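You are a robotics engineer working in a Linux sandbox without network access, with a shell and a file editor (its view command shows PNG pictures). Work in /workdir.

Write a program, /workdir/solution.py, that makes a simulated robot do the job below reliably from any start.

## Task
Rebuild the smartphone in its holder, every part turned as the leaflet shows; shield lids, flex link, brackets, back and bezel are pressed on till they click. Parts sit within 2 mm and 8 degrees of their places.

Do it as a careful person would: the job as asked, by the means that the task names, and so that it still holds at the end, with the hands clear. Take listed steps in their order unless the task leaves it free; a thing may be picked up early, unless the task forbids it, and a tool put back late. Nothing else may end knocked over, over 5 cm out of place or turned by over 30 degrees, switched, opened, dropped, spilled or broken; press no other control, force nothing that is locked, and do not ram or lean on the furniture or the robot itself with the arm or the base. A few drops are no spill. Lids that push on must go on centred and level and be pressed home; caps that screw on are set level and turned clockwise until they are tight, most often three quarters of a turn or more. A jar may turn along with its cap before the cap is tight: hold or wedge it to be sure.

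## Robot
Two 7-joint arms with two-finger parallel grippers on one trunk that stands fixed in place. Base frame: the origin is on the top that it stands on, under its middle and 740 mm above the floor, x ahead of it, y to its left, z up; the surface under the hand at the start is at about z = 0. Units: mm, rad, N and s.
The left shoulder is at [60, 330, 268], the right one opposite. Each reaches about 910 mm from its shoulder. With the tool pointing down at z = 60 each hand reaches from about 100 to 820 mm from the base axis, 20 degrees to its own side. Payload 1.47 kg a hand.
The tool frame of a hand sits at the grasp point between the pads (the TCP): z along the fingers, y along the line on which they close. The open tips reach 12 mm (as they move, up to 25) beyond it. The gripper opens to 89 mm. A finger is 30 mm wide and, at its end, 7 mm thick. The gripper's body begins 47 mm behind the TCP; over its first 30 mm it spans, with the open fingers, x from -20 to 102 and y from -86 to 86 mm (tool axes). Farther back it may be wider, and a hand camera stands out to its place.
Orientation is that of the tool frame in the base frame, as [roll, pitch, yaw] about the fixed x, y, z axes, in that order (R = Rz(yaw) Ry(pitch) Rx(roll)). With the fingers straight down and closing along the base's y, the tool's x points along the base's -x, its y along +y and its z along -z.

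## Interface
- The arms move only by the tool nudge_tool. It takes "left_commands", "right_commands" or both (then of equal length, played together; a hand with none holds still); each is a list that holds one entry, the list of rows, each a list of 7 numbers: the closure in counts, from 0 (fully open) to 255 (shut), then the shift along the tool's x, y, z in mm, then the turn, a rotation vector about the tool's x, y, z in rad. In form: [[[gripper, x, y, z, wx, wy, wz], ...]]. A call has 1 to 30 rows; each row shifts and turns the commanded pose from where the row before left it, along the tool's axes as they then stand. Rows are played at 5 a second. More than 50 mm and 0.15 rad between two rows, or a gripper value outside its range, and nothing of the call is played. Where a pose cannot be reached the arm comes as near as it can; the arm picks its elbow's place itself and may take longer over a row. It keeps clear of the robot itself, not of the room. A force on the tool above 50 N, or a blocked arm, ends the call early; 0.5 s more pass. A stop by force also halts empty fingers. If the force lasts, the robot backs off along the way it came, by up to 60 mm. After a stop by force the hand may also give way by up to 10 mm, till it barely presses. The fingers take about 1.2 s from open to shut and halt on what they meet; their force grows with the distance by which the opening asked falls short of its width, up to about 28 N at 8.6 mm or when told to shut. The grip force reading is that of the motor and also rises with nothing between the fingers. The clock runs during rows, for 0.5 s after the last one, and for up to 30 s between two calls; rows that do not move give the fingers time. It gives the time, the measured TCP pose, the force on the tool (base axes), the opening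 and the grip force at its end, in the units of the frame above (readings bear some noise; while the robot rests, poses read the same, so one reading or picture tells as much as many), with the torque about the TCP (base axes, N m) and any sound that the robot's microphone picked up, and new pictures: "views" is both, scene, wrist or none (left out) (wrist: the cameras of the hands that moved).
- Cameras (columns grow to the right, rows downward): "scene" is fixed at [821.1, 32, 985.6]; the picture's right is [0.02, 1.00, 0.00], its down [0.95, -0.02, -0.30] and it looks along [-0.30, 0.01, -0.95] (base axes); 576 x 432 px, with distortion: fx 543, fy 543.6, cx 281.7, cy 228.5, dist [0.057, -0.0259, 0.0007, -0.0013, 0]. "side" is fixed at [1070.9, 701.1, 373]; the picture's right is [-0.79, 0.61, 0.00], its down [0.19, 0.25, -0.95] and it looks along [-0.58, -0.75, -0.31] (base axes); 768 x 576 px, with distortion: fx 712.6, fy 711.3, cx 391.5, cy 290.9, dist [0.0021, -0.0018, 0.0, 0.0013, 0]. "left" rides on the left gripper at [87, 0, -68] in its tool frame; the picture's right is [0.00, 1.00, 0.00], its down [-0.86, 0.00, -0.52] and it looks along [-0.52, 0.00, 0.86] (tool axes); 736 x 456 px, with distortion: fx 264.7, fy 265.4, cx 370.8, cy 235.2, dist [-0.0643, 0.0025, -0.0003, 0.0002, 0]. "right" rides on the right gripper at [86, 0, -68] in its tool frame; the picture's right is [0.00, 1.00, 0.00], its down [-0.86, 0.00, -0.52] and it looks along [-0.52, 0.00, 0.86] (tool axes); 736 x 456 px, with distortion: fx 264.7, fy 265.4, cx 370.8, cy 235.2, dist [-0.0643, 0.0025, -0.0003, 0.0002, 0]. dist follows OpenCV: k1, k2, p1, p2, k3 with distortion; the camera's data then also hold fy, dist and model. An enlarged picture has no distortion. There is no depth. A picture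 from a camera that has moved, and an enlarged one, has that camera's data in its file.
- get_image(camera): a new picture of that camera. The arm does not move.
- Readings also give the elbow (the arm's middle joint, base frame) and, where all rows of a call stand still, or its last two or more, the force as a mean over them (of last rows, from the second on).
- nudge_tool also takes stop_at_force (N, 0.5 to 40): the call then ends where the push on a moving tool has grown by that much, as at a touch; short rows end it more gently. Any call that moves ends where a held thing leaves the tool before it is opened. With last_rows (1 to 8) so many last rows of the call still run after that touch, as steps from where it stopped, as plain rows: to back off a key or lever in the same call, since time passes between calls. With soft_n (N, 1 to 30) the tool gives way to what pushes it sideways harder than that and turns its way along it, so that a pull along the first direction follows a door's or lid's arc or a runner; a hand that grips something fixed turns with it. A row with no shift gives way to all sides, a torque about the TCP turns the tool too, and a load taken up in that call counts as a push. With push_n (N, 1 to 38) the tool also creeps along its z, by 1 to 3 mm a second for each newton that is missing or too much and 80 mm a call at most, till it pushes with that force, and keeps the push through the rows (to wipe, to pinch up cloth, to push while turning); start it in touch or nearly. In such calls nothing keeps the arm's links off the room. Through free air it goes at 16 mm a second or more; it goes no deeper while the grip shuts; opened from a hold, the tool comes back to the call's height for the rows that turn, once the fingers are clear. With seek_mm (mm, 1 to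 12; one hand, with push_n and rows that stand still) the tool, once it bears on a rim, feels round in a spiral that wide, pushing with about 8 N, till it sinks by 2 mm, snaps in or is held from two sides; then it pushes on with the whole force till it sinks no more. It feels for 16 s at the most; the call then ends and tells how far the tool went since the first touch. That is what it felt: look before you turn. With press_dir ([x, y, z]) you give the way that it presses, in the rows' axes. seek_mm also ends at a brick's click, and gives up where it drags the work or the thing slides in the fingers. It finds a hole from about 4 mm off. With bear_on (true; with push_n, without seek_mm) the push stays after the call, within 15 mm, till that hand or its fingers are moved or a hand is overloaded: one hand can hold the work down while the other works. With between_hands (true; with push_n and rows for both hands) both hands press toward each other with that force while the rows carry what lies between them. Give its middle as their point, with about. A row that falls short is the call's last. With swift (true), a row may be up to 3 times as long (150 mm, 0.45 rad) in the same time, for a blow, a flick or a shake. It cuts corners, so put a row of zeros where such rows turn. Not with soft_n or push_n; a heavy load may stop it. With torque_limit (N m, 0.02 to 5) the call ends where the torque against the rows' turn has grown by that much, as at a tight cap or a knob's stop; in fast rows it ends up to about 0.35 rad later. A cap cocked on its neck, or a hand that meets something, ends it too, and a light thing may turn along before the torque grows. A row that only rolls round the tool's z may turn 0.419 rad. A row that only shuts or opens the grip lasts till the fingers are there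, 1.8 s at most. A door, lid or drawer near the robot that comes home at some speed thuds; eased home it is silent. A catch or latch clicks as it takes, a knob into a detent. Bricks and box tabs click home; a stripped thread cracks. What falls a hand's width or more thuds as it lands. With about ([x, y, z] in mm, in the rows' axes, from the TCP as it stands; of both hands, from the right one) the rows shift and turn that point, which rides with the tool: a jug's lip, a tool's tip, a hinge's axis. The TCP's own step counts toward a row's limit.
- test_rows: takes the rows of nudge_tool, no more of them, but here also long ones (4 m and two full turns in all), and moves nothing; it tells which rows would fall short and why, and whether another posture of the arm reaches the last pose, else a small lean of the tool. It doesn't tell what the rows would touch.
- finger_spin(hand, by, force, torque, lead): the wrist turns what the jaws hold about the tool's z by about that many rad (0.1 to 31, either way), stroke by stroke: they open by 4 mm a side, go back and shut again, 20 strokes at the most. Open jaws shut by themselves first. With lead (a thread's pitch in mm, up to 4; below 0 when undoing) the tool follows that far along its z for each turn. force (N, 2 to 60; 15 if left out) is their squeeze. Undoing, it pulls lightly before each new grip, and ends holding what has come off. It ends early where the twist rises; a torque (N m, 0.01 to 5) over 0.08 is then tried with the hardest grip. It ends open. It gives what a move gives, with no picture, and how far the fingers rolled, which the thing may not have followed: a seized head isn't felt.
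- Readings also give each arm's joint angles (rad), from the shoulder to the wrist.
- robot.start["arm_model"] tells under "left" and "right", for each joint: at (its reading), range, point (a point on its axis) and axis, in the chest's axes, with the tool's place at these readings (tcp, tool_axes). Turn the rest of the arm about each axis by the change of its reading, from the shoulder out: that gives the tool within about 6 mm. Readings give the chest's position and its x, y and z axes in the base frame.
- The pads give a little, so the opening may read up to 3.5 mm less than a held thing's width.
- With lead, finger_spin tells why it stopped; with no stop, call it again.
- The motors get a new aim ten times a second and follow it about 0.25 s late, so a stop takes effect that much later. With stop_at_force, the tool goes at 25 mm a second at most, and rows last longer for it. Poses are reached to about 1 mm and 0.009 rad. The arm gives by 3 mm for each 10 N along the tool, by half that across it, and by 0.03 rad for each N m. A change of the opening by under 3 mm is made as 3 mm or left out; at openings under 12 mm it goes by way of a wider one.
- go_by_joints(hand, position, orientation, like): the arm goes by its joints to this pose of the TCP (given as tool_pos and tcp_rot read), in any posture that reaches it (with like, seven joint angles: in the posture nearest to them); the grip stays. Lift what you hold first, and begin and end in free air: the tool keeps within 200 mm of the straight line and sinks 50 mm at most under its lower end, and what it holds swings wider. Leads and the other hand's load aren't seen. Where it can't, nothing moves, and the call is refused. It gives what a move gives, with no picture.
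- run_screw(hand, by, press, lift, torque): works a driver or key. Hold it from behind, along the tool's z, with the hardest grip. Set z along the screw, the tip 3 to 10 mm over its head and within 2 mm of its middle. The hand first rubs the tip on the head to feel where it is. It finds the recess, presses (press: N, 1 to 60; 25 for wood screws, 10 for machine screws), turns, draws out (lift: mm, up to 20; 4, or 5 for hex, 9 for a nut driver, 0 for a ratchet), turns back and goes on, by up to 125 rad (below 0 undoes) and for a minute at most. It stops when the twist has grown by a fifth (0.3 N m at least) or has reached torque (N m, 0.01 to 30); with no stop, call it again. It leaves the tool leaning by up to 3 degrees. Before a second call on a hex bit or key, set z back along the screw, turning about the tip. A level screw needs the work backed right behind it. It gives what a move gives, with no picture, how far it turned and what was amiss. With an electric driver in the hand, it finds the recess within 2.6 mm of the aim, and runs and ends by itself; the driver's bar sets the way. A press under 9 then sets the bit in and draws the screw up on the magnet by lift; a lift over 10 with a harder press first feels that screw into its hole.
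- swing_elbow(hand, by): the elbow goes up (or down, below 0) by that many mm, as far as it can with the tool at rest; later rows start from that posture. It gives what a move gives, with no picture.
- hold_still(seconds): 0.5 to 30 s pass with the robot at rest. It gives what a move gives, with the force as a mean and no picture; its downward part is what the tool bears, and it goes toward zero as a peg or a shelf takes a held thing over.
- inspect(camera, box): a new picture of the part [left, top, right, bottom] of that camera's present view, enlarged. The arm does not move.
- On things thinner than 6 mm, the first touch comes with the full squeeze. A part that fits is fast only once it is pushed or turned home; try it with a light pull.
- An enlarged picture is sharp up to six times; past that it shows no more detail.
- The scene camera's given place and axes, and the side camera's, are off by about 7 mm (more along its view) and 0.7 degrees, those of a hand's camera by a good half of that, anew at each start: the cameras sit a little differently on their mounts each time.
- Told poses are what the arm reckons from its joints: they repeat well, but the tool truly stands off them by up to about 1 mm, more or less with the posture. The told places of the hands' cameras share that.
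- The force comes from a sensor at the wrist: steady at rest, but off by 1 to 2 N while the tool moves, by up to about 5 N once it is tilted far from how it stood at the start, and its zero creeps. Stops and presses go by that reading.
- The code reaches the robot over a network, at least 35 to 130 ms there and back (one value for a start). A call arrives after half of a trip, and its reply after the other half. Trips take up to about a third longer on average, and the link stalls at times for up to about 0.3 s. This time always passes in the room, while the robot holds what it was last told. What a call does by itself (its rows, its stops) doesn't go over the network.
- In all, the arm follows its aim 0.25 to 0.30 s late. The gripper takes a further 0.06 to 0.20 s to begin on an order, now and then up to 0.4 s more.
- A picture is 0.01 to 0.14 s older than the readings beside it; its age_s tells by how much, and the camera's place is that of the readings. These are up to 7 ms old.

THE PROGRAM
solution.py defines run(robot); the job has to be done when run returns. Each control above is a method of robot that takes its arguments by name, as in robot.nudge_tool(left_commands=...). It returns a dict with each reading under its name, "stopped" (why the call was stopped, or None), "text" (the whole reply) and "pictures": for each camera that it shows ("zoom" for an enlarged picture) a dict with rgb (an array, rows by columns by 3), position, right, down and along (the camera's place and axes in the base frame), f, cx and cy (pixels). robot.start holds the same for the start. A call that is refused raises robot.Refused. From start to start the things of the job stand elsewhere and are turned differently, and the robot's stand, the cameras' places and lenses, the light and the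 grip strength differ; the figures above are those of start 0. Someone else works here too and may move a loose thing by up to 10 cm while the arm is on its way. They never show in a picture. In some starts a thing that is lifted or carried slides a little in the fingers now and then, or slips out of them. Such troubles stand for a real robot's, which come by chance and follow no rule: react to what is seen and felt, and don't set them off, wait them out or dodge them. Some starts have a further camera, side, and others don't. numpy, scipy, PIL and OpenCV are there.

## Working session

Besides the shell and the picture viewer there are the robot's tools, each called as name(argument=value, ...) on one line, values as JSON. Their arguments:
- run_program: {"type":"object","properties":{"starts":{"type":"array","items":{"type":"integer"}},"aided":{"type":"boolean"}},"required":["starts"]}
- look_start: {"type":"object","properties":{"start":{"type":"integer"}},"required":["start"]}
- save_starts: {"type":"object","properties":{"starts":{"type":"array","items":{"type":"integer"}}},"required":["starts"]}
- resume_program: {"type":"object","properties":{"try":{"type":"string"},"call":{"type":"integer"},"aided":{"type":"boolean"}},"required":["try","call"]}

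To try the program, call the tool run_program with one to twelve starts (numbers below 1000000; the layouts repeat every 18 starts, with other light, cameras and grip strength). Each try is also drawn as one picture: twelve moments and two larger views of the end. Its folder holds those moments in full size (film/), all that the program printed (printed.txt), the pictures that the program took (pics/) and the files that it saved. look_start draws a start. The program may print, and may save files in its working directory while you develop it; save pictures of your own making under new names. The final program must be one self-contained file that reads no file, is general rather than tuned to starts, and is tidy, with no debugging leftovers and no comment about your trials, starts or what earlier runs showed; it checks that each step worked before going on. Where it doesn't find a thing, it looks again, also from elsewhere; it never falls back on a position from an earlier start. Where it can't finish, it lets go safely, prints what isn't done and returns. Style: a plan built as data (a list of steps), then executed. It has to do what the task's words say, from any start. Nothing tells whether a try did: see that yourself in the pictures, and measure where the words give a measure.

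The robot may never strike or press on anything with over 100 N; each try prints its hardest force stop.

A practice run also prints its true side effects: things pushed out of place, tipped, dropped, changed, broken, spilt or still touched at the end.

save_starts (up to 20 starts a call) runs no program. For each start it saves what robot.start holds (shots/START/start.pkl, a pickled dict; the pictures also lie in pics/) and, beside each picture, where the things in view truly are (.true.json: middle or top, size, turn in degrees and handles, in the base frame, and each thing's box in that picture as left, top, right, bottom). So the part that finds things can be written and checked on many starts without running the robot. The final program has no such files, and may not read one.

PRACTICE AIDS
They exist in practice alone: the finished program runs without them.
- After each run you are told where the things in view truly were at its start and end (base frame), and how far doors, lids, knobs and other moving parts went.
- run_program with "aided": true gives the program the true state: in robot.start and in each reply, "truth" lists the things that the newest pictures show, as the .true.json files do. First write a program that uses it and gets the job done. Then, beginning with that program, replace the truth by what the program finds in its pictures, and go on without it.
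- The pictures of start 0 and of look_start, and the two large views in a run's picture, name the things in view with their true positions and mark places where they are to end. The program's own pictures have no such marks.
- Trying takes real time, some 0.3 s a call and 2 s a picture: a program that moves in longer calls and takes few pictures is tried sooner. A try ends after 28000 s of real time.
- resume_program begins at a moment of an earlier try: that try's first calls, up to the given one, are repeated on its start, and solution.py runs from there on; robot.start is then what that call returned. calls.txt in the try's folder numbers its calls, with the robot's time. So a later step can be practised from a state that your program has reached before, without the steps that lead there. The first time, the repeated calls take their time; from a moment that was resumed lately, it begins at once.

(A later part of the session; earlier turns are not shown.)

```bash
cd /workdir && cat src/c_parts.py src/d_arm.py
```

```text
# ---------------------------------------------------------------- the phone, as the leaflet shows it
# Places are in the frame's axes: x to the right, y to the top end, z up from the frame's face.

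POCKET_DEPTH, PLAY, BOARD_TOP, GUIDE_HEIGHT = 2.2, 0.25, 3.4, 2.1
FRAME_HEIGHT, STAND_HEIGHT = 26.0, 9.0
SIGNS = (-1, 1)


@dataclass(eq=False)
class Part:
    """A part and how it goes in."""
    name: str
    shape: Shape
    seat: tuple
    turns: int = 2                  # ways round that look alike
    clicks: bool = False
    tippy: bool = False             # a finger that meets it may flip it out of its seat
    tall: bool = False              # it can be taken again from the rim of its seat
    depth: float = 3.5              # how far the finger tips reach down its sides
    rim: float = POCKET_DEPTH       # height of the walls that guide it
    sides: tuple = (0, 1, 2, 3)     # quarter turns of the hand in which it may be taken
    spots: tuple = ((0, 0),)        # where it is pressed
    bodies: list = None             # what the fingers may take
    base: "Part" = None             # the loose part that bears its guides
    top: float = None               # height at which it is pressed
    foot: tuple = None              # what goes between the walls

    def __post_init__(self):
        self.bodies = self.bodies or self.shape.boxes[:1]
        self.foot = self.foot or (self.bodies[0].w, self.bodies[0].h)
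        self.top = self.top or self.shape.size[2]

    def seats(self):
        return [flat(*self.seat, 2 * np.pi * k / self.turns) for k in range(self.turns)]

    @property
    def large(self):
        return self.shape.radius > 20

    @cached_property
    def solid(self):
        """Points on those of its edges that the fingers may squeeze."""
        shape = self.shape
        points = (shape.point + shape.bevel[:, None] * (shape.face_a + shape.face_b))[~shape.is_mark]
        gaps = np.min([body.placed(Pose()).distance(points) for body in self.bodies], axis=0)
        return points[gaps < (3 if len(self.bodies) == 1 else 0.01)]

    def corners(self):
        return np.array([(i * self.foot[0] / 2, j * self.foot[1] / 2, 0) for i in SIGNS for j in SIGNS])

    def misfit(self, pose, goal):
        """The largest sideways error of a corner of its foot."""
        return np.abs(goal.inv(pose(self.corners())) - self.corners())[:, :2].max()

    def offset(self, pose):
        """How far a corner of its foot is from its place, given its pose in the frame's axes; height counts less."""
        errors = (seat.inv(pose(self.corners())) - self.corners() for seat in self.seats())
        return min(np.abs(error * (1, 1, 0.65)).max() for error in errors)


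def guide(x, y, w, h, z, height=GUIDE_HEIGHT, colour=None):
    return Box(x, y, w, h, z, z + height, colour, outline=False)


def corner_guides(x, y, w, h, z, height=GUIDE_HEIGHT, colour=None):
    return [piece for i in SIGNS for j in SIGNS for piece in (
        guide(x + i * (w / 2 + 1), y + j * (h / 2 - 0.6), 1.4, 4.4, z, height, colour),
        guide(x + i * (w / 2 - 0.6), y + j * (h / 2 + 1), 4.4, 1.4, z, height, colour))]


def socket(y):
    return [Mark(0, y, 10.05, 2.6, BOARD_TOP + 0.1, "gold"),
            *(guide(i * 6.5, y, 1.4, 7, BOARD_TOP, colour="black") for i in SIGNS)]


def module(name, x, y, w, h, height, colour, *marks):
    shape = Shape(Box(0, 0, w, h, 0, height, colour, bevel=0.85), *marks)
    return Part(name, shape, (x, y, -POCKET_DEPTH), turns=4 if w == h else 2, tippy=True, tall=True)


def lens(diameter):
    return [Box(0, 0, 0.8 * diameter, 0.8 * diameter, 5.2, 6.75, outline=False),
            Mark(0, 0, diameter, None, 6.75, "black", proud=1.55), Mark(0, 0, 0.48 * diameter, None, 6.8, "blue")]


def board(name, x, y, w, h, rim, colour, *pieces):
    shape = Shape(Box(0, 0, w + 2 * rim, h + 2 * rim, POCKET_DEPTH, BOARD_TOP, colour, bevel=0.3, corner=1.3),
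                  Box(0, 0, w, h, 0, POCKET_DEPTH, outline=False), *pieces,
                  Mark(0, 0, w - 0.4, h - 0.4, 0.2, "silver", facing=-1))
    return Part(name, shape, (x, y, -POCKET_DEPTH), turns=1, depth=3.0, sides=(1, 3), foot=(w, h))


def lid(name, x, w, h, colour):
    shape = Shape(Box(0, 0, w, h, 0, 3, colour, bevel=0.6),
                  *(Mark(i * (w / 2 - 3), j * (h / 2 - 3), 1.2, None, 3.05) for i in SIGNS for j in SIGNS))
    return Part(name, shape, (x, 39, BOARD_TOP - POCKET_DEPTH), clicks=True, depth=3.1, base=MAIN_BOARD)


def bracket(name, y, h, colour):
    shape = Shape(Box(0, 0, 59.4, h, 4.4, 5.4, colour, bevel=0.2),
                  *(Box(i * 28.7, 0, 2, h, 0, 4.4, colour, bevel=0.2) for i in SIGNS))
    return Part(name, shape, (0, y, 0), clicks=True, tall=True, sides=(1, 3), bodies=[Box(0, 0, 59.4, h, 0, 5.4)])


EARPIECE = module("earpiece", 20.5, 59, 12, 9, 5, "white", Mark(0, 0, 8.05, 5.05, 5.1, "black"))
FRONT_CAMERA = module("front camera", 8, 59, 8, 10, 6, "black", Mark(0, 0, 5.05, 6.05, 6.1, "copper"))
WIDE_CAMERA = module("wide camera", -4.5, 59, 12, 12, 5.2, "gold", *lens(8.5))
MAIN_CAMERA = module("main camera", -20, 59, 14, 14, 5.2, "silver", *lens(10.6))
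CHARGING_BOARD = board("charging board", 0, -57, 20, 14, 1, "blue", *socket(4),
                       Box(0, -5.5, 8.9, 6.9, BOARD_TOP, 6, "silver", bevel=0.9))
JACK = module("headphone jack", 19, -57, 9, 16, 5.7, "blue", Mark(0, 0, 3.05, 12.05, 5.8, "gold"))
RINGER = module("ringer", -20, -57, 13, 16, 5.7, "black", Mark(0, 0, 9.05, 11.05, 5.8, "silver"))
VIBRATOR = module("vibration unit", 23, -35, 10, 13, 5, "silver", Mark(0, 0, 10, 3.05, 5.1, "red", "+y-y"))
ANTENNA = module("antenna", 23, -14.5, 8, 20, 5, "purple", Mark(0, 0, 2.05, 16.05, 5.1, "gold"))
FINGERPRINT = module("fingerprint sensor", 23, 6, 11, 11, 5.4, "gold", Mark(0, 0, 8, None, 5.5, "black"))
MAIN_BOARD = board("main board", 0, 34, 50, 26, 2, "green", *socket(-10.5),
                   Mark(-13, 5, 14.05, 9.05, BOARD_TOP + 0.1, "black"),
                   Mark(14, 5, 9.05, 7.05, BOARD_TOP + 0.1, "black"),
                   *corner_guides(-13, 5, 20, 13, BOARD_TOP, colour="gold"),
                   *corner_guides(14, 5, 15, 11, BOARD_TOP, colour="gold"))
BATTERY = Part("battery", Shape(Box(0, 0, 42, 60, 0, 5, "black", bevel=0.8), Mark(0, 26.5, 42, 7, 5.1, "gold", "-y")),
               (-6, -15, -1.8), turns=1, rim=1.8)
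PLUGS = [Box(0, i * 38.25, 11, 7, 0, 3, "black", bevel=0.4) for i in SIGNS]
FLEX = Part("flex link", Shape(*PLUGS, *(Mark(0, plug.y, 9.05, 5.05, 3.1, "silver") for plug in PLUGS),
                               Box(0, 0, 9, 69.5, 2.6, 2.9, "copper")),
            (0, -14.75, BOARD_TOP - POCKET_DEPTH), clicks=True, depth=3.3, sides=(1, 3),
            spots=((0, 0), (0, 38.25), (0, -38.25)), bodies=PLUGS, foot=(11, 83.5))
SMALL_LID = lid("small shield lid", 14, 15, 11, "copper")
LARGE_LID = lid("large shield lid", -13, 20, 13, "silver")
BLACK_BRACKET = bracket("black bracket", -54, 13.7, "black")
SILVER_BRACKET = bracket("silver bracket", 23.8, 8.6, "silver")
BACK = Part("back", Shape(Box(0, 0, 64, 140, 0, 6.7, "teal", bevel=0.5, corner=2.5),
                          Mark(-20, 59, 11, None, 6.75, "black"), Mark(-4.5, 59, 8.9, None, 6.75, "black"),
                          Mark(23, 6, 9, None, 6.75), *corner_guides(-12.25, 59, 33, 17, 6.7, 1.4), trust=0.1),
            (0, 0, 0), turns=1, clicks=True, tall=True, depth=5, top=6.7)
BEZEL = Part("bezel", Shape(Box(0, 0, 33, 17, 0, 2.6, "black", bevel=0.5, corner=3),
                            *(Mark(i * 7.75, 0, d, None, z) for i in SIGNS for d, z in ((11.1, 2.6), (7.8, 3.0)))),
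             (-12.25, 59, 6.7), clicks=True, depth=3.1, rim=1.4)

LEAFLET = [
    (EARPIECE, FRONT_CAMERA, WIDE_CAMERA, MAIN_CAMERA),
    (CHARGING_BOARD, JACK, RINGER),
    (VIBRATOR, ANTENNA, FINGERPRINT),
    (MAIN_BOARD,),
    (BATTERY,),
    (SMALL_LID, LARGE_LID, FLEX),
    (BLACK_BRACKET, SILVER_BRACKET),
    (BACK,),
    (BEZEL,),
]
PARTS = [part for panel in LEAFLET for part in panel]

TRAY = Box(0, 0, 68, 144, -7, -1.5, outline=False)
FRAME = Shape(
    Box(0, 0, 64, 140, -6, 0, outline=False),
    TRAY,
    Box(0, 0, 110, 190, -26, -14, bevel=0.85, corner=6),
    *(Box(0, i * 76, 39, 12, -14, -1, outline=False) for i in SIGNS),
    Box(0, -91, 16, 18, -14, 2, outline=False),
    *(guide(i * 30, y, 1.4, 4, 0) for i in SIGNS for y in (48, -43)),
    *(guide(i * 12, j * 68, 3.2, 1.4, 0) for i in SIGNS for j in SIGNS),
    *(Mark(*p.seat[:2], p.foot[0] + 2 * PLAY, p.foot[1] + 2 * PLAY, 0) for p in PARTS if not p.clicks),
    step=1.5)
HOLDER = Shape(*FRAME.pieces, Mark(0, 0, 68, 144, 0), step=2)

SHEET = Shape(Box(0, 0, 420, 297, 0, 0.1, outline=False), Mark(0, 0, 420, 297, 0), step=8)
SHEET_LEAN = Pose(10 * Z, turn(np.pi / 2 * Z) @ turn(1.035 * X)) @ Pose((0, 148.5, 0))


# ---------------------------------------------------------------- an arm and its hand

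DOWN = np.diag([-1.0, 1.0, -1.0])
FULL_WIDTH, TIP_THICKNESS, PAD_CORNER, WRIST_LENGTH, REACH = 88.8, 5.7, 13.5, 247.0, 705.0
ANGLE_STEP = np.radians(0.5)
SWIVELS = (0, -0.3, -0.6, 0.3, -0.9, 0.6, -1.2)
SAFE_HEIGHT, SAFE_ROOM = 52.0, 18.0
HOPELESS = 15.0     # a move that costs this much would run into something


def tip_length(width):
    """How far the finger tips reach beyond the TCP; the fingers swing on 55 mm links."""
    return np.sqrt(55 ** 2 - (width / 2 - 8.94) ** 2) - 30.04


def tip_level(tool, width):
    """The height of the finger tips; where the hand is pitched, that of their lower corners."""
    return tool((0, 0, tip_length(width)))[2] - PAD_CORNER * max(0, abs(tool.R[2, 0]) - 0.02)


def upright(x, y, z, yaw, pitch=0.0):
    """A tool pose with the fingers down; at yaw 0 the camera is on the robot's side, and pitch lowers it."""
    return Pose((x, y, z), turn(yaw * Z) @ DOWN @ turn(-pitch * Y))


def heading(tool):
    return np.arctan2(-tool.R[0, 1], tool.R[1, 1])


def lowest(tool):
    """The height of the hand's lowest point."""
    return min(tool([(-16, 0, 25), (16, 0, 25)])[:, 2].min(), np.min(tool(HAND[:, :3])[:, 2] - HAND[:, 3]))


def raised(tool):
    """The pose, lifted where needed to clear everything on the table."""
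    return tool.moved(max(0, SAFE_HEIGHT - lowest(tool)) * Z)


def finger_blocks(tool, width):
    tip = tip_length(width)
    return [block(tool, (-x, s * (width / 2 + y0), tip - z0), (x, s * (width / 2 + y1), tip - z1))
            for s in SIGNS for x, y0, y1, z0, z1 in ((15, 0, 7, 0, 45), (8, 7, 13, 7.5, 45), (12, 0, 28, 40, 70))]


def finger_soles(width, spread_by=0.0):
    """Points on the lower faces of the fingers and their ribs (tool axes), swept as they open by spread_by."""
    faces = [(16, 0, 7, 0), (8, 7, 13, 7.5), (16, 0, 7, 8), (16, 0, 7, 16)]
    return np.array([(x, s * (width / 2 + y), tip_length(width) - up)
                     for s in SIGNS for half, near, far, up in faces for x in np.linspace(-half, half, 21)
                     for y in np.linspace(near, far + spread_by / 2, 6 if up < 8 else 2)])


def nearest_on(line, pose):
    """The pose on a chain of rows that is nearest to the given one."""
    between = [a.moved(t * (b.p - a.p), t * rotvec_of(b.R @ a.R.T))
               for a, b in zip(line, line[1:]) for t in np.linspace(0, 1, 41)]
    return min(between, key=lambda q: np.linalg.norm(q.p - pose.p) + 30 * np.linalg.norm(q.R - pose.R))


class Arm:
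    """One arm: keeps the commanded pose, plans its moves, and takes pictures with the hand's camera."""

    def __init__(self, robot, side):
        self.robot, self.side, self.reply = robot, side, robot.start
        self.chain = Chain(robot.start, side)
        self.shoulder, self.sign = self.chain.shoulder, self.chain.sign
        self.aim, self.closure, self.heard = self.pose, 0, False
        self.lens = robot.start["pictures"][side]
        axes = Rotation.from_matrix(np.column_stack([self.lens[k] for k in ("right", "down", "along")]))
        self.camera = self.pose.inv @ Pose(self.lens["position"], axes.as_matrix())
        self.zoom, self.tip_error = 1.0, 0.0
        self.leaflet = None

    def read(self, name):
        return np.array(self.reply[f"{self.side}_{name}"], float)

    @property
    def pose(self):
        return Pose(self.read("tool_pos"), Rotation.from_euler("xyz", self.read("tcp_rot")).as_matrix())

    @property
    def width(self):
        return float(self.read("width"))

    @property
    def opening(self):
        """The opening that the fingers were last told."""
        return FULL_WIDTH * (1 - self.closure / 255)

    @property
    def holding(self):
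        return self.read("grip_force") > 6 and self.width > 2

    @property
    def tip_height(self):
        return tip_level(self.pose, self.width) - self.tip_error

    def outward(self, place):
        """The yaw at which the last joint is in the middle of its range, with the camera on the far side."""
        return np.arctan2(*(place - self.shoulder)[1::-1]) + np.pi

    def stretch(self, tool):
        """By how many mm a tool pose lies beyond the arm's reach."""
        return np.linalg.norm(tool((0, 0, -WRIST_LENGTH)) - self.shoulder) - REACH

    def crowding(self, joints):
        """A cost for coming near the leaflet."""
        lack = max(0, SAFE_ROOM - self.chain.room(joints, self.leaflet)) / 10 if self.leaflet else 0.0
        return lack ** 2 + lack ** 3

    def postures(self, tool):
        """The joint angles that reach a tool pose on the arm's own side of the table, each after its cost."""
        stretch = self.stretch(tool)
        for swivel in SWIVELS if stretch < 0 and tool.p[1] * self.sign > -220 else ():
            joints = self.chain.solve(tool, swivel)
            if joints is not None and self.chain.under_wrist(joints) > SAFE_HEIGHT:
                yield (self.crowding(joints) + 0.3 * abs(swivel) + max(0, abs(joints[6]) - 2.1) ** 2
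                       + max(0, stretch + 60) / 100), joints

    def strain(self, tool):
        """The cost of the best posture for a tool pose; it is infinite out of reach."""
        best = np.inf
        for cost, joints in self.postures(tool):
            best = min(best, cost)
            if not self.crowding(joints):
                break
        return best

    def route(self, start, end):
        """The cost and the stops of a way between two postures that neither sags nor brushes the leaflet."""
        floor = min(SAFE_HEIGHT, *(lowest(self.chain.tool(q)) for q in (start, end))) - 4
        back, middle = np.array([0, -0.12, 0, 0, 0, 0.12, 0]), (start + end) / 2
        shoulder_first = np.r_[end[0], start[1:]]
        found = []
        for vias in ([], [middle + back], [middle + 2 * back], [middle + 3.5 * back],
                     [start + 3 * back, end + 3 * back], [shoulder_first + back]):
            stops = [start, *vias, end]
            line = [a + t * (b - a) for a, b in zip(stops, stops[1:]) for t in np.arange(1, 11) / 10]
            sag = max(0, floor - min(min(lowest(self.chain.tool(q)), self.chain.under_wrist(q)) for q in line))
            found.append((max(map(self.crowding, line)) + sag + 0.2 * len(vias), stops[1:]))
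            if found[-1][0] <= self.crowding(end) + 0.4:
                break
        return min(found, key=lambda item: item[0])

    def jump(self, goal, low):
        """Go by the joints to the goal, in a posture that also suits the pose low that is to follow."""
        start, ways = self.read("joint angles"), []
        for cost, joints in sorted(self.postures(low), key=lambda item: item[0]):
            end = self.chain.solve(goal, joints[2])
            if end is not None and (len(ways) < 2 or cost < min(way[0] for way in ways)):
                detour, stops = self.route(start, end)
                ways += [(cost + detour, stops)] * bool(detour < HOPELESS + self.crowding(start))
        for _, stops in sorted(ways, key=lambda way: way[0]):
            if _ > 1.5: log('   jump cost', round(_, 1), stops, goal.p)  # DEV
            try:
                for joints in stops:
                    tool = goal if joints is stops[-1] else self.chain.tool(joints)
                    self.note(self.robot.go_by_joints(
                        hand=self.side, position=tool.p.tolist(), like=joints.tolist(),
                        orientation=Rotation.from_matrix(tool.R).as_euler("xyz").tolist()))
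                    self.aim = self.pose if self.reply["stopped"] else tool
                    if self.reply["stopped"]:
                        return False
                if np.abs(self.read("joint angles") - joints).max() > 0.25: log('   posture off', self.read("joint angles"), joints)  # DEV
                return True
            except self.robot.Refused:
                log('   refused', sys.exc_info()[1], start, stops)  # DEV
                continue
        raise Setback(f"the {self.side} arm has no way there")

    def travel(self, goal, low=None):
        """Go up to a height that clears everything, across, and down to the goal."""
        start, end = raised(self.aim), raised(goal)
        if np.linalg.norm(end.p - start.p) < 45 and np.linalg.norm(end.R - start.R) < 0.3:
            arrived = self.go(start, end, goal, still=2)
        else:
            arrived = ((start.p[2] - self.aim.p[2] < 1 or self.go(start, still=0))
                       and self.jump(end, low or goal) and self.go(goal, still=2))
        if not arrived:
            raise Setback(f"the {self.side} arm was stopped: {self.reply['stopped']}")

    def note(self, reply):
        self.reply = reply
        self.heard |= "snap" in reply["text"]
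        odd(reply)  # DEV

    def play(self, poses=(), still=1, openings=(), **options):
        """Go through the poses, one row each, and rest; tells whether all rows were played.

        openings gives the fingers' opening for the first rows.
        """
        poses = [*poses] or [self.aim]
        poses += poses[-1:] * still
        for i in range(0, len(poses), 30):
            rows, line = [], [self.aim, *poses[i:i + 30]]
            for number, pose in enumerate(poses[i:i + 30], i):
                if number < len(openings):
                    self.set_opening(openings[number])
                step, self.aim = self.aim.inv @ pose, pose
                rows.append([self.closure, *step.p.tolist(), *rotvec_of(step.R).tolist()])
            self.note(self.robot.nudge_tool(**{f"{self.side}_commands": [rows]}, **options))
            if self.reply["stopped"]:
                self.aim = self.pose if "now the measured" in self.reply["text"] else nearest_on(line, self.pose)
                return False
        return True

    def go(self, *goals, stride=30.0, still=1, **options):
        """Go in straight lines through the goals."""
        poses = []
        for start, goal in zip((self.aim, *goals), goals):
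            shift, rotvec = goal.p - start.p, rotvec_of(goal.R @ start.R.T)
            count = np.ceil(max(np.linalg.norm(shift) / stride, np.linalg.norm(rotvec) / 0.14) - 1e-6)
            poses += [start.moved(t * shift, t * rotvec) for t in np.arange(1, count + 1) / max(count, 1)]
        return self.play(poses, still, **options)

    def rise(self, by):
        return self.go(self.aim.moved(by * Z), still=2)

    def feel(self, by, stride=2.0):
        """Go down till something is met, and stay in touch with it; tells whether anything was.

        The force reading wavers while the arm moves, so a touch only counts if it lasts at rest.
        """
        end, free = self.aim.moved(-by * Z), self.read("force")[2]
        for _ in range(6):
            if self.aim.p[2] < end.p[2] + 0.5 or self.go(end, stride=stride, still=0, stop_at_force=2.5):
                return False
            self.rise(-1)
            if self.read("force")[2] - free > 1.2:
                break
            log('     false touch', round(self.aim.p[2] - end.p[2], 1), round(self.read("force")[2] - free, 1))  # DEV
        return True

    def set_opening(self, width):
        """Takes effect with the next rows."""
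        self.closure = int(np.clip(round(255 * (1 - width / FULL_WIDTH)), 0, 255))

    def grip(self, width):
        """Move the fingers to an opening and let them come to rest."""
        self.set_opening(width)
        self.play(still=0)
        self.play(still=2)

    def viewpoint(self, target, yaw, distance, slant, pitch=0.0):
        """A tool pose within reach whose camera sees the target, slant rad ahead of straight down."""
        tool = upright(0, 0, 0, yaw, pitch)
        sight = turn(yaw * Z) @ (np.sin(slant), 0, -np.cos(slant))
        tool = raised(tool.moved(target - distance * sight - (tool @ self.camera).p))
        while self.stretch(tool) > -15:
            tool = tool.moved(5 * unit((self.shoulder - tool.p) * (1, 1, 0)))
        return tool

    def face(self, target, yaws, distance, slant, pitch=0.0, blocks=()):
        """Go to a viewpoint at the first of the yaws that comes easily and has none of the blocks in the way."""
        def cost(rank, tool):
            hidden = any(b.crossed(np.array([target - 5 * Z]), (tool @ self.camera).p)[0] for b in blocks)
            return self.strain(tool) + 0.25 * rank + 2 * hidden

        tools = (self.viewpoint(target, yaw, distance, slant, pitch) for yaw in yaws)
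        self.travel(min(enumerate(tools), key=lambda item: cost(*item))[1])

    def look(self, points, margin=10.0):
        """An enlarged picture of the room around the points."""
        q = (self.pose @ self.camera).inv(np.atleast_2d(points))
        pixels = (self.lens["cx"], self.lens["cy"]) + self.lens["f"] * q[:, :2] / np.maximum(q[:, 2:], 10)
        size = np.array(self.lens["rgb"].shape[1::-1])
        need = np.ptp(pixels, axis=0) + 2 * margin * self.lens["f"] / max(q[:, 2].min(), 10)
        half = size / 2 * np.clip(np.max(need / size), 1 / 6, 1)
        middle = np.clip((pixels.min(0) + pixels.max(0)) / 2, half, size - half)
        box = [int(round(v)) for v in (*(middle - half), *(middle + half))]
        picture = self.robot.inspect(camera=self.side, box=box)["pictures"]["zoom"]
        return View(picture, self.pose, self.camera, self.zoom, finger_blocks(self.pose, self.width))

    def look_at(self, shape, pose, margin=12.0):
        return self.look(shape.bounds(pose).corners(), margin)
```

```bash
cd /workdir && cat src/e_sight.py src/f_grasp.py
```

```text
# ---------------------------------------------------------------- finding things in pictures

def edge_field(image, floor):
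    """The direction of the edges at each pixel, as the doubled angle's cosine and sine; faint ones count for less."""
    gx, gy = (cv2.Sobel(image, cv2.CV_32F, *d, scale=1 / 8) for d in ((1, 0), (0, 1)))
    tensor = cv2.GaussianBlur(np.dstack([np.sum(gy * gy - gx * gx, 2), -np.sum(2 * gx * gy, 2)]), (0, 0), 0.6)
    return tensor / (np.linalg.norm(tensor, axis=2, keepdims=True) + floor)


def doubled(direction):
    angle = 2 * np.arctan2(direction[..., 1], direction[..., 0])
    return np.stack([np.cos(angle), np.sin(angle)], -1)


def shifted(chart, shifts):
    """Copies of a map, each read from further along by one of the shifts."""
    margin = np.abs(shifts).max()
    windows = np.lib.stride_tricks.sliding_window_view(np.pad(chart, margin), chart.shape)
    return windows[tuple((margin + shifts).T[::-1])]


class Plan:
    """A piece of a view, redrawn as seen from above on the level of its middle."""

    def __init__(self, view, middle, half, pitch):
        self.view, self.middle, self.pitch = view, np.array(middle, float), pitch
        self.count = (np.broadcast_to(half, 2) / pitch).astype(int)
        x, y = np.meshgrid(*((np.arange(-2 * n, 2 * n + 2) - 0.5) * pitch / 2 for n in self.count))
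        pixels = view.project(self.middle + np.dstack([x, y, 0 * x]))
        image = cv2.resize(np.sqrt(view.sample(pixels) + 10), None, fx=0.5, fy=0.5, interpolation=cv2.INTER_AREA)
        self.image = cv2.GaussianBlur(image, (0, 0), 0.6)
        self.seen = view.inside(pixels[::2, ::2]) & ~view.hidden(pixels[::2, ::2])
        self.field = edge_field(self.image, 0.06) * self.seen[..., None]

    def place(self, cell):
        return self.middle + np.array([*(cell - self.count) * self.pitch, 0])

    @property
    def slope(self):
        """How far a thing seems to move over the plan for each mm that it rises."""
        sight = self.middle - self.view.pose.p
        return sight[:2] / -sight[2]

    def match(self, shape, pose):
        """How well the edges of the shape, as it lies in the plan's middle, suit each place of the plan."""
        eye = self.view.pose.p
        index, points, _ = shape.contour(pose, eye)
        ends = [pose(points + t * shape.along[index]) for t in (0, 0.1)]
        a, b = (eye + (e - eye) * (self.middle[2] - eye[2]) / (e[:, 2:] - eye[2]) for e in ends)
        cells = np.round((a - self.middle)[:, :2] / self.pitch).astype(int)
        half = np.abs(cells).max(0)
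        kernel = np.zeros((2 * half[1] + 1, 2 * half[0] + 1, 2), np.float32)
        np.add.at(kernel, tuple((cells + half).T[::-1]), doubled(b - a) / len(a))
        padded = cv2.copyMakeBorder(self.field, half[1], half[1], half[0], half[0], cv2.BORDER_CONSTANT)
        return cv2.matchTemplate(padded, kernel, cv2.TM_CCORR)

    def search(self, shape, poses, keep=2, others=()):
        """The best matches among the poses, each shifted anywhere in the plan, as (score, pose).

        With plans of the same place from other views, the poses also slide along this view's line of sight.
        """
        rises, found = spread(28, 2 * self.pitch) if others else np.zeros(1), []
        shifts = [np.round(np.outer(rises, plan.slope - self.slope) / self.pitch).astype(int) for plan in others]
        for pose in poses:
            pose = pose.moved((self.middle - pose(shape.middle)) * (1, 1, 0))
            stack = sum((shifted(plan.match(shape, pose), shift) for plan, shift in zip(others, shifts)),
                        self.match(shape, pose)[None])
            for _ in range(keep):
                level, row, column = np.unravel_index(stack.argmax(), stack.shape)
                shift = self.place(np.array([column, row])) - self.middle + rises[level] * np.r_[-self.slope, 1]
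                found.append((stack[level, row, column] / (1 + len(others)), pose.moved(shift)))
                stack[tuple(slice(max(0, i - n), i + n + 1) for i, n in ((level, 1), (row, 4), (column, 4)))] = -1
        return sorted(found, key=lambda item: -item[0])

    def shows(self, colour):
        return np.sum(likeness(colour, self.image[self.seen] ** 2 - 10) > 0.5) > 10

    def spots(self):
        """Places where edges of several directions lie close together, as round a small thing."""
        field = edge_field(self.image, 0.4) * self.seen[..., None]
        mass = cv2.GaussianBlur(np.linalg.norm(field, axis=2), (0, 0), 6.5)
        mass -= np.linalg.norm(cv2.GaussianBlur(field, (0, 0), 6.5), axis=2)
        peaks = (mass > 0.1) & (mass == cv2.dilate(mass, np.ones((9, 9))))
        return [self.place(cell[::-1]) for cell in np.argwhere(peaks)]

    def bare(self, step):
        """Places on the bare mat, each with its distance from the nearest edge of anything."""
        mat = likeness("white", self.image.reshape(-1, 3) ** 2 - 10).reshape(self.seen.shape) > 0.4
        plain = mat & self.seen & (np.linalg.norm(edge_field(self.image, 0.4), axis=2) < 0.15)
        room = cv2.distanceTransform(np.pad(plain, 1).astype(np.uint8), cv2.DIST_L2, 5)[1:-1, 1:-1] * self.pitch
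        cells = step * np.argwhere(room[::step, ::step] > 18)
        return [(self.place(cell[::-1]), room[tuple(cell)]) for cell in cells]

    def clutter(self, own):
        """A map (0 or 1) of the things with sharp edges, other than the block own; shadows are too soft to count."""
        eye, corners = self.view.pose.p, own.corners()
        shadow = eye + (corners - eye) * (self.middle[2] - eye[2]) / (corners[:, 2:] - eye[2])
        outline = cv2.convexHull(np.round((shadow - self.middle)[:, :2] / self.pitch + self.count).astype(np.int32))
        fine, coarse = (cv2.GaussianBlur(self.image.mean(2), (0, 0), mm / self.pitch) for mm in (0.4, 1))
        edges = ((np.abs(fine - coarse) > 0.16) & self.seen).astype(np.uint8)
        cv2.fillConvexPoly(edges, outline, 0)
        cv2.polylines(edges, [outline], True, 0, int(6 / self.pitch))
        edges = cv2.morphologyEx(edges, cv2.MORPH_OPEN, np.ones((2, 2)))
        return cv2.morphologyEx(edges, cv2.MORPH_CLOSE, np.ones((int(7 / self.pitch) + 1,) * 2))

    def sample(self, chart, points):
        cells = np.round((points - self.middle)[:, :2] / self.pitch + self.count).astype(int)
        return chart[tuple(np.clip(cells, 0, 2 * self.count).T[::-1])]


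@dataclass(eq=False)
class Sighting:
    """Where a part seems to lie, and how well (0 to 1) the pictures bear that out."""
    part: Part
    pose: Pose
    score: float
    marks: float = np.nan

    @property
    def middle(self):
        return self.pose(self.part.shape.middle)

    def covers(self, place, margin=2.0):
        bounds = self.part.shape.bounds(self.pose)
        return np.all(np.abs(bounds.pose.inv((*place[:2], self.middle[2]))) < np.maximum(bounds.half + margin, 1))

    def rivals(self, other):
        return apart(self.middle, other.middle) < 7 or self.covers(other.middle) or other.covers(self.middle)


def sort_out(sightings):
    """The best sighting of each part, with no two of them in one place."""
    chosen = {}
    for sighting in sorted(sightings, key=lambda s: -s.score):
        if sighting.part not in chosen and not any(map(sighting.rivals, chosen.values())):
            chosen[sighting.part] = sighting
    return chosen


LEVEL, OVERTURNED = (0, 0), (np.pi, np.pi)
ASKEW = (0.01, 1.0), (1.0, 2.2), (2.2, 3.13), OVERTURNED


def attitudes(part, step, band):
    """The turns in which a part may lie, tipped about one of its edges by an angle within the band."""
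    level = band[0] == band[1]
    for axis in (X,) if level else {1: (X, Y, -X, -Y), 2: (X, Y), 4: (X,)}[part.turns]:
        length = part.shape.size[:2] @ np.abs(axis[1::-1])
        for lean in np.linspace(0, np.pi, 1 + 8 * int(np.ceil(length / 50))):
            if band[0] <= lean <= band[1] and length * np.sin(lean) < 45:
                for yaw in spread(2 * np.pi / (part.turns if level else 1), step):
                    yield turn(yaw * Z) @ turn(lean * axis)


def recognise(views, part, middle, half, band=LEVEL, blocks=(), tries=2, floor=-np.inf):
    """The best sightings of a part whose middle lies within half of the given one."""
    shape, level = part.shape, band[0] == band[1]
    breadth = np.sqrt(shape.size[0] * shape.size[1]) / 36 if views[1:] else shape.radius / 28
    pitch = float(np.clip(breadth, 0.4, 2)) * (1 if level else 1.3)
    plans = [Plan(view, middle + shape.size[2] / 2 * Z, np.add(half, shape.radius), pitch) for view in views]
    colours = [piece.colour for piece in shape.pieces[:3 if band is LEVEL else 1] if any(HUES.get(piece.colour, ()))]
    if not all(any(plan.shows(colour) for plan in plans) for colour in colours):
        return []
    poses = [Pose(middle - R @ shape.middle, R) for R in attitudes(part, min(2.6 * pitch / shape.radius, 0.2), band)]
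    matches = [(score, pose) for score, pose in plans[0].search(shape, poses, 1 + len(views), plans[1:])
               if pose(part.solid)[:, 2].min() > floor - 3 * pitch]
    matches = [(score * colour_score(views, shape, pose), pose) for score, pose in matches[:(15 if level else 25) * tries]]
    starts, found = [], []
    for score, pose in sorted(matches, key=lambda item: -item[0]):
        if score > 0.12 and len(starts) < tries and all(
                np.linalg.norm(pose.p - q.p) + shape.radius * np.linalg.norm(pose.R - q.R) > 6 * pitch for q in starts):
            starts.append(pose)
    for pose in starts:
        lean, reaches = (0.005, (6, 3, 2, 1.5)) if level else (0.2, (9, 6, 4, 3, 2, 1.5))
        pose, _ = fit(views, shape, pose, (3, 3, 3, lean, lean, 0.2), reaches, blocks)
        score, marks = edges_shown(views, shape, pose, blocks)
        shown = max(view.sees(pose(shape.point), blocks, 0).mean() for view in views)
        score *= min(1, shown / 0.55) * colour_score(views, shape, pose, blocks) ** 0.7
        found.append(Sighting(part, pose, score, marks))
    return sorted(found, key=lambda sighting: -sighting.score)


def search_near(view, shape, pose, within, pitch=0.4):
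    """The pose, shifted sideways by up to within to where the view shows the shape best."""
    level = pose(shape.middle) + shape.size[2] / 2 * Z
    return Plan(view, level, shape.radius + within, pitch).search(shape, [pose], 1)[0]


def find_sheet(view):
    """The leaflet, which leans back between the robot and the mat."""
    shifts = np.array([(x, y, 0) for x in range(220, 400, 6) for y in range(-360, 361, 6)])
    found = []
    for yaw in np.arange(-0.3, 0.31, 0.025):
        pose = flat(0, 0, 0, yaw) @ SHEET_LEAN
        a, b = (view.project(pose(SHEET.point + t * SHEET.along) + shifts[:, None]) for t in (0, 1))
        field = cv2.remap(view.field, a.astype(np.float32), None, cv2.INTER_LINEAR)
        scores = np.sum(field * doubled(b - a), 2).mean(1)
        found.append((scores.max(), pose.moved(shifts[scores.argmax()])))
    return fit([view], SHEET, max(found, key=lambda item: item[0])[1], (10, 10, 3, 0.01, 0.01, 0.05))


def find_frame_near(view, guess, riders=()):
    """The frame's pose as one view has it, whose camera may be a centimetre off its told place."""
    found = [Plan(view, guess.p + dz * Z, 130, 1.0).search(HOLDER, [guess.moved(dz * Z)], 1)[0]
             for dz in range(-12, 13, 3)]
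    tries = sorted(found, key=lambda item: -item[0])[:3]
    return max((fit([view], FRAME, pose, (5, 5, 5, 0.02, 0.02, 0.05), (8, 5, 3, 2, 1.5), riders=riders)
                for _, pose in tries), key=lambda item: item[1])


def solve_camera(arm, frame, edges):
    """Set where the hand's camera truly sits from views of the frame's edges; gives the frame's pose."""
    def misses(x):
        for e in edges:
            e.view.correct(arm.camera @ Pose(x[6:9], turn(x[9:12])), 1 + x[12])
        return np.concatenate([e.misses(frame.moved(x[:3] + own, x[3:6]))
                               for e, own in zip(edges, x[13:].reshape(-1, 3))])

    x = np.zeros(13 + 3 * len(edges))
    for scale in (5, 2, 0.5, 0.3):
        x = solve(misses, x, np.concatenate([e.weight * e.trust for e in edges]),
                  lambda y: np.r_[y[6:9] / 10, y[12] / 0.003, y[13:] / 0.1], scale)
    arm.camera, arm.zoom = arm.camera @ Pose(x[6:9], turn(x[9:12])), 1 + x[12]
    return frame.moved(x[:3], x[3:6])


# ---------------------------------------------------------------- choosing grasps and strokes

PICK_GAP, RELEASE_GAP, SQUEEZE = 5.0, 3.0, 2.0
SHOVES = (16, 45, 90)
BACK_PITCH = 0.4
STEP_SCATTER = 0.25


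@dataclass
class Grasp:
    """How the hand holds a part: the tool's pose in the part's axes, and where the part is then taken."""
    tool: Pose
    body: Box
    width: float
    cost: float
    gap: float = PICK_GAP
    spare: float = 0.6      # how much higher the fingers may stay
    seat: Pose = None       # None: the part is only set aside
    lift: float = 0.0       # how far above its seat the fingers come to rest on something
    floor: float = 0.0      # how far above its seat they have to stay, lest they upset a neighbour
    tips: bool = False      # the hand tips over as it sets it aside

    def soles(self, tool):
        return tool(finger_soles(self.width, self.gap))

    def sweeps(self, tool, points):
        """Which of the points lie under the open fingers."""
        x, y, _ = np.abs(tool.inv(points)).T
        return (x < 17.5) & (y > self.width / 2 - 1) & (y < (self.width + self.gap) / 2 + 8.5)


def seat_grasps(part, depth, blocks, tippy):
    """The grasps on a part that lies flat, rated by how far the fingers let it go in (frame axes)."""
    for body, side in itertools.product(part.bodies, part.sides):
        width = (body.h, body.w)[side % 2]
        for offset in np.arange(-10.5, 11, 1.5) if width + PICK_GAP < FULL_WIDTH else ():
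            tool = upright(body.x, body.y, body.z1 - depth + tip_length(width), side * np.pi / 2)
            tool = tool @ Pose((offset, 0, 0))
            soles = tool(finger_soles(width, RELEASE_GAP))
            for seat in part.seats():
                lift = max(0.0, -headroom(seat(soles), blocks, 0.3))
                floor = 1.2 - headroom(seat(soles), tippy, 0.3)
                height = max(lift, floor, part.rim - 1.4)
                room = min((b.distance(seat(soles) + height * Z).min() for b in tippy), default=np.inf)
                cost = 0.003 * offset ** 2 + height + max(0, 2 - room)
                yield Grasp(tool, body, width, cost, seat=seat, lift=lift, floor=floor)


def closing_ways(part, pose, bearing):
    """Ways to close the fingers on a part: the direction, the width that they may end at, and a cost if it is unusual.

    A small part may also be taken across its corners, at turns counted from bearing.
    """
    size, level = np.ptp(part.solid, axis=0), np.flatnonzero(np.abs(pose.R[2]) < 0.6)
    for k, sign in itertools.product(level, SIGNS):
        yield sign * pose.R[:, k], size[k], 0.7 * (1 - k not in part.sides)
    for yaw in () if part.large else bearing + np.arange(24) * np.pi / 12:
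        yield turn(yaw * Z) @ Y, size[level].min(), 1.5


def tipping_holds(part, body, x, overturned):
    """Offsets and pitches of the hand that let it tip a part over, which spans x along the fingers' width.

    A small part is taken at the fingers' far corner, so that the tipped hand can set it down. A long one is taken
    by its end with the hand pitched the other way, so that it can be stood up and beyond.
    """
    if overturned and np.ptp(x) > 29:
        return [(x.max() - body.corner - PAD_CORNER, BACK_PITCH)]
    return [] if overturned and part.large else [(10, 0), (11.5, 0)]


def rough_grasps(part, depth, pose, bearing):
    """The grasps that bring a part, however it lies, to a bare place and a step nearer to lying flat."""
    points, up = pose(part.solid), pose.R[:, 2]
    for body, (axis, least, unusual) in itertools.product(part.bodies, closing_ways(part, pose, bearing)):
        box = body.placed(pose)
        tool = upright(*box.pose.p[:2], 0, np.arctan2(-axis[0], axis[1]))
        (x, y, _), z = tool.inv(points).T, points[:, 2]
        reach = max(14.5, np.ptp(tool.inv(box.corners())[:, 0]) / 2 - 6)
        holds = [(share * reach, 0, False, unusual + 3 * (pose.tilt > 0.87) + share ** 2 + share ** 8)
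                 for share in np.linspace(-1, 1, 21)]
        if not (unusual or -2.6 < np.arctan2(up @ tool.R[:, 0], up[2]) < 0.87):
            holds += [(offset, pitch, True, 0.5 + (up[2] < -0.5 and not pitch and least < max(body.w, body.h)))
                      for offset, pitch in tipping_holds(part, body, x, up[2] < -0.5)
                      if tool.inv(pose.p)[0] < 10]
        for offset, pitch, tips, cost in holds:
            ends = np.sort(y[np.abs(x - offset) < 18])[[0, -1]]
            extent, skin = np.ptp(ends), 0.7 + np.ptp(z) * abs(axis[2])
            faces = [z[(np.abs(x - offset) < 14.5) & (np.abs(y - end) < skin)] for end in ends]
            if all(map(len, faces)) and extent + PICK_GAP < FULL_WIDTH - 2:
                top, width = min(map(max, faces)), min(least, extent)
                deep = max(depth, (0.9 if pitch else 0.6) * (top - min(map(min, faces))))
                corner = Pose((PAD_CORNER, 0, tip_length(width)))
                grip = tool.moved((top - deep + tip_length(width)) * Z) @ Pose((offset, ends.mean(), 0))
                grip = grip @ corner @ Pose(R=turn(-pitch * Y)) @ corner.inv
                cost += 3 * abs(axis[2]) + 2 * max(0, 2.5 - top + z.min())
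                yield Grasp(pose.inv @ grip, body, width, cost, extent - width + PICK_GAP,
                            spare=deep - min(part.depth, 3.5) + 0.6, tips=tips)


class Surroundings:
    """What stands round a loose part: known things, whatever else a view shows, and where the fingers have failed."""

    def __init__(self, sighting, view, bench, others, failed):
        self.part, self.leaflet, self.bearing = sighting.part, bench.arm.leaflet, bench.frame.yaw
        self.blocks = bench.built(bench.frame) + others
        self.plan = Plan(view, sighting.middle, self.part.shape.radius + 45, 0.5)
        self.clutter = self.plan.clutter(self.part.shape.bounds(sighting.pose)) * (not bench.on_holder(sighting.middle))
        self.suspects = [(points, self.plan.sample(self.clutter, points) + 0.02) for points in failed]

    def hindrance(self, points, spare=0.0):
        """A cost for bringing the points down to where they are."""
        lowest_points = points[points[:, 2] < points[:, 2].min() + 1]
        return (2 * max(0, -headroom(points, self.blocks, 1.2) - spare)
                + min(1.5, 60 * self.plan.sample(self.clutter, lowest_points).mean())
                + max(0, 4 - self.leaflet.distance(points).min()))

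    def rate(self, grasp, pose):
        tool = pose @ grasp.tool
        return grasp.cost + self.hindrance(grasp.soles(tool), grasp.spare) + sum(
            min(4, 8 * np.average(grasp.sweeps(tool, points), weights=odds)) for points, odds in self.suspects)

    def shoves(self, pose):
        """Strokes of the shut fingers that push the part to where it is easier to take: cost, start and end."""
        part, level = self.part, pose.R[:, np.argmin(np.abs(pose.R[2]))]
        points = pose(part.solid)
        for side, length in itertools.product(range(4), SHOVES if part.large else SHOVES[:1]):
            tool = upright(*pose(part.shape.middle)[:2], tip_length(0), np.arctan2(level[1], level[0]) + side * np.pi / 2)
            way, local, steps = -length * tool.R[:, 1], tool.inv(points), np.linspace(0, 1, 2 + length // 10)
            path = np.vstack([points + t * way + 1.5 * Z for t in steps[1:]])
            outcome = length / 60 + min(10, 2 * max(0, -headroom(path, self.blocks, -1.2))) + min(
                (self.rate(grasp, pose.moved(way)) for grasp in rough_grasps(part, part.depth, pose.moved(way), self.bearing)),
                default=4)
            near = points[local[:, 1] > local[:, 1].max() - 3, 2]
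            for share in np.linspace(-1, 1, 9):
                start = tool @ Pose((share * (np.ptp(local[:, 0]) / 2 + 10), local[:, 1].max() + TIP_THICKNESS + 2.5, 0))
                soles = np.vstack([start.moved(t * way)(finger_soles(0)) for t in steps])
                lift = max(points[:, 2].min() + 1, 0.7 - headroom(soles, self.blocks, 0.7))
                start = start.moved(lift * Z)
                cost = outcome + self.hindrance(start(finger_soles(0)), 1) + 3 * max(0, 2 + lift - near.max()) + share ** 2
                cost += sum(4 * np.average(np.abs(start.inv(soles)[:, :2] / (16, 7)).max(1) < 1, weights=odds)
                            for soles, odds in self.suspects)
                yield cost, start, start.moved(way)


def presses_on(top, blocks):
    """Poses of the shut fingers on the spot top, each with the room that is left over other things."""
    for side in range(4):
        for offset in (0, -4, 4, -8, 8):
            tool = upright(top[0], top[1], top[2] + tip_length(0), side * np.pi / 2) @ Pose((offset, 0, 0))
            yield tool, min(headroom(tool(finger_soles(0)), blocks, 0.7), 0.8) - 0.02 * abs(offset)


def strokes_on(part, pose, blocks):
    """Sideways strokes of the shut fingers that push a part back over its seat: merit, start and end (frame axes)."""
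    seat = min(part.seats(), key=partial(part.misfit, pose))
    for box, side in itertools.product(part.bodies, range(4)):
        tool = seat @ upright(box.x, box.y, tip_length(0), side * np.pi / 2)
        corners = pose([(box.x + i * box.w / 2, box.y + j * box.h / 2, box.z1) for i in SIGNS for j in SIGNS])
        reach, half = tool.inv(corners)[:, 1], (box.h, box.w)[side % 2] / 2
        overhang, edge = reach.max() - half, corners[np.argsort(reach)[2:], 2].mean() - seat.p[2]
        for offset in np.arange(-12, 12.1, 3):
            end = tool @ Pose((offset, half + TIP_THICKNESS, 0))
            start = end @ Pose((0, max(overhang, 0) + 2, 0))
            soles = np.vstack([each(finger_soles(0)) for each in (start, end)])
            lift = max(edge - 4.5, 0.3 - headroom(soles, blocks, 0.3))
            need = np.clip(overhang, 0, 2) + 0.1 * overhang + edge - box.z1
            merit = need + np.interp(edge - lift, (0.3, 1, 3.5), (-3, 0, 0.8)) - 0.02 * abs(offset)
            yield merit, start.moved(lift * Z), end.moved(lift * Z)


def best_step(tool, held, goal, part):
    """The step that is likely to bring a held part nearest to its goal, as a shift and a turn.

    The arm moves by whole millimetres, and not exactly; a lean by half degrees makes up the fractions.
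    """
    corners = part.corners()
    level = np.round(rotvec_of(goal.R @ (tool @ held).R.T) / ANGLE_STEP)
    steps = []
    for lean in itertools.product(range(-3, 4), range(-3, 4), range(-1, 2)):
        rotvec = (level + lean) * ANGLE_STEP
        pose = tool.moved(0, rotvec) @ held
        for shift in np.round(goal.p - pose.p) * np.array([(1, 1, 1), (0, 0, 1)]):
            errors = goal.inv(pose(corners) + shift) - corners
            error = np.hypot(np.abs(errors[:, :2]).max(), STEP_SCATTER * shift[:2].any())
            steps.append((error + 0.15 * np.ptp(errors[:, 2]) + 0.03 * rotvec.any(), shift, rotvec))
    return min(steps, key=lambda step: step[0])[1:]
```

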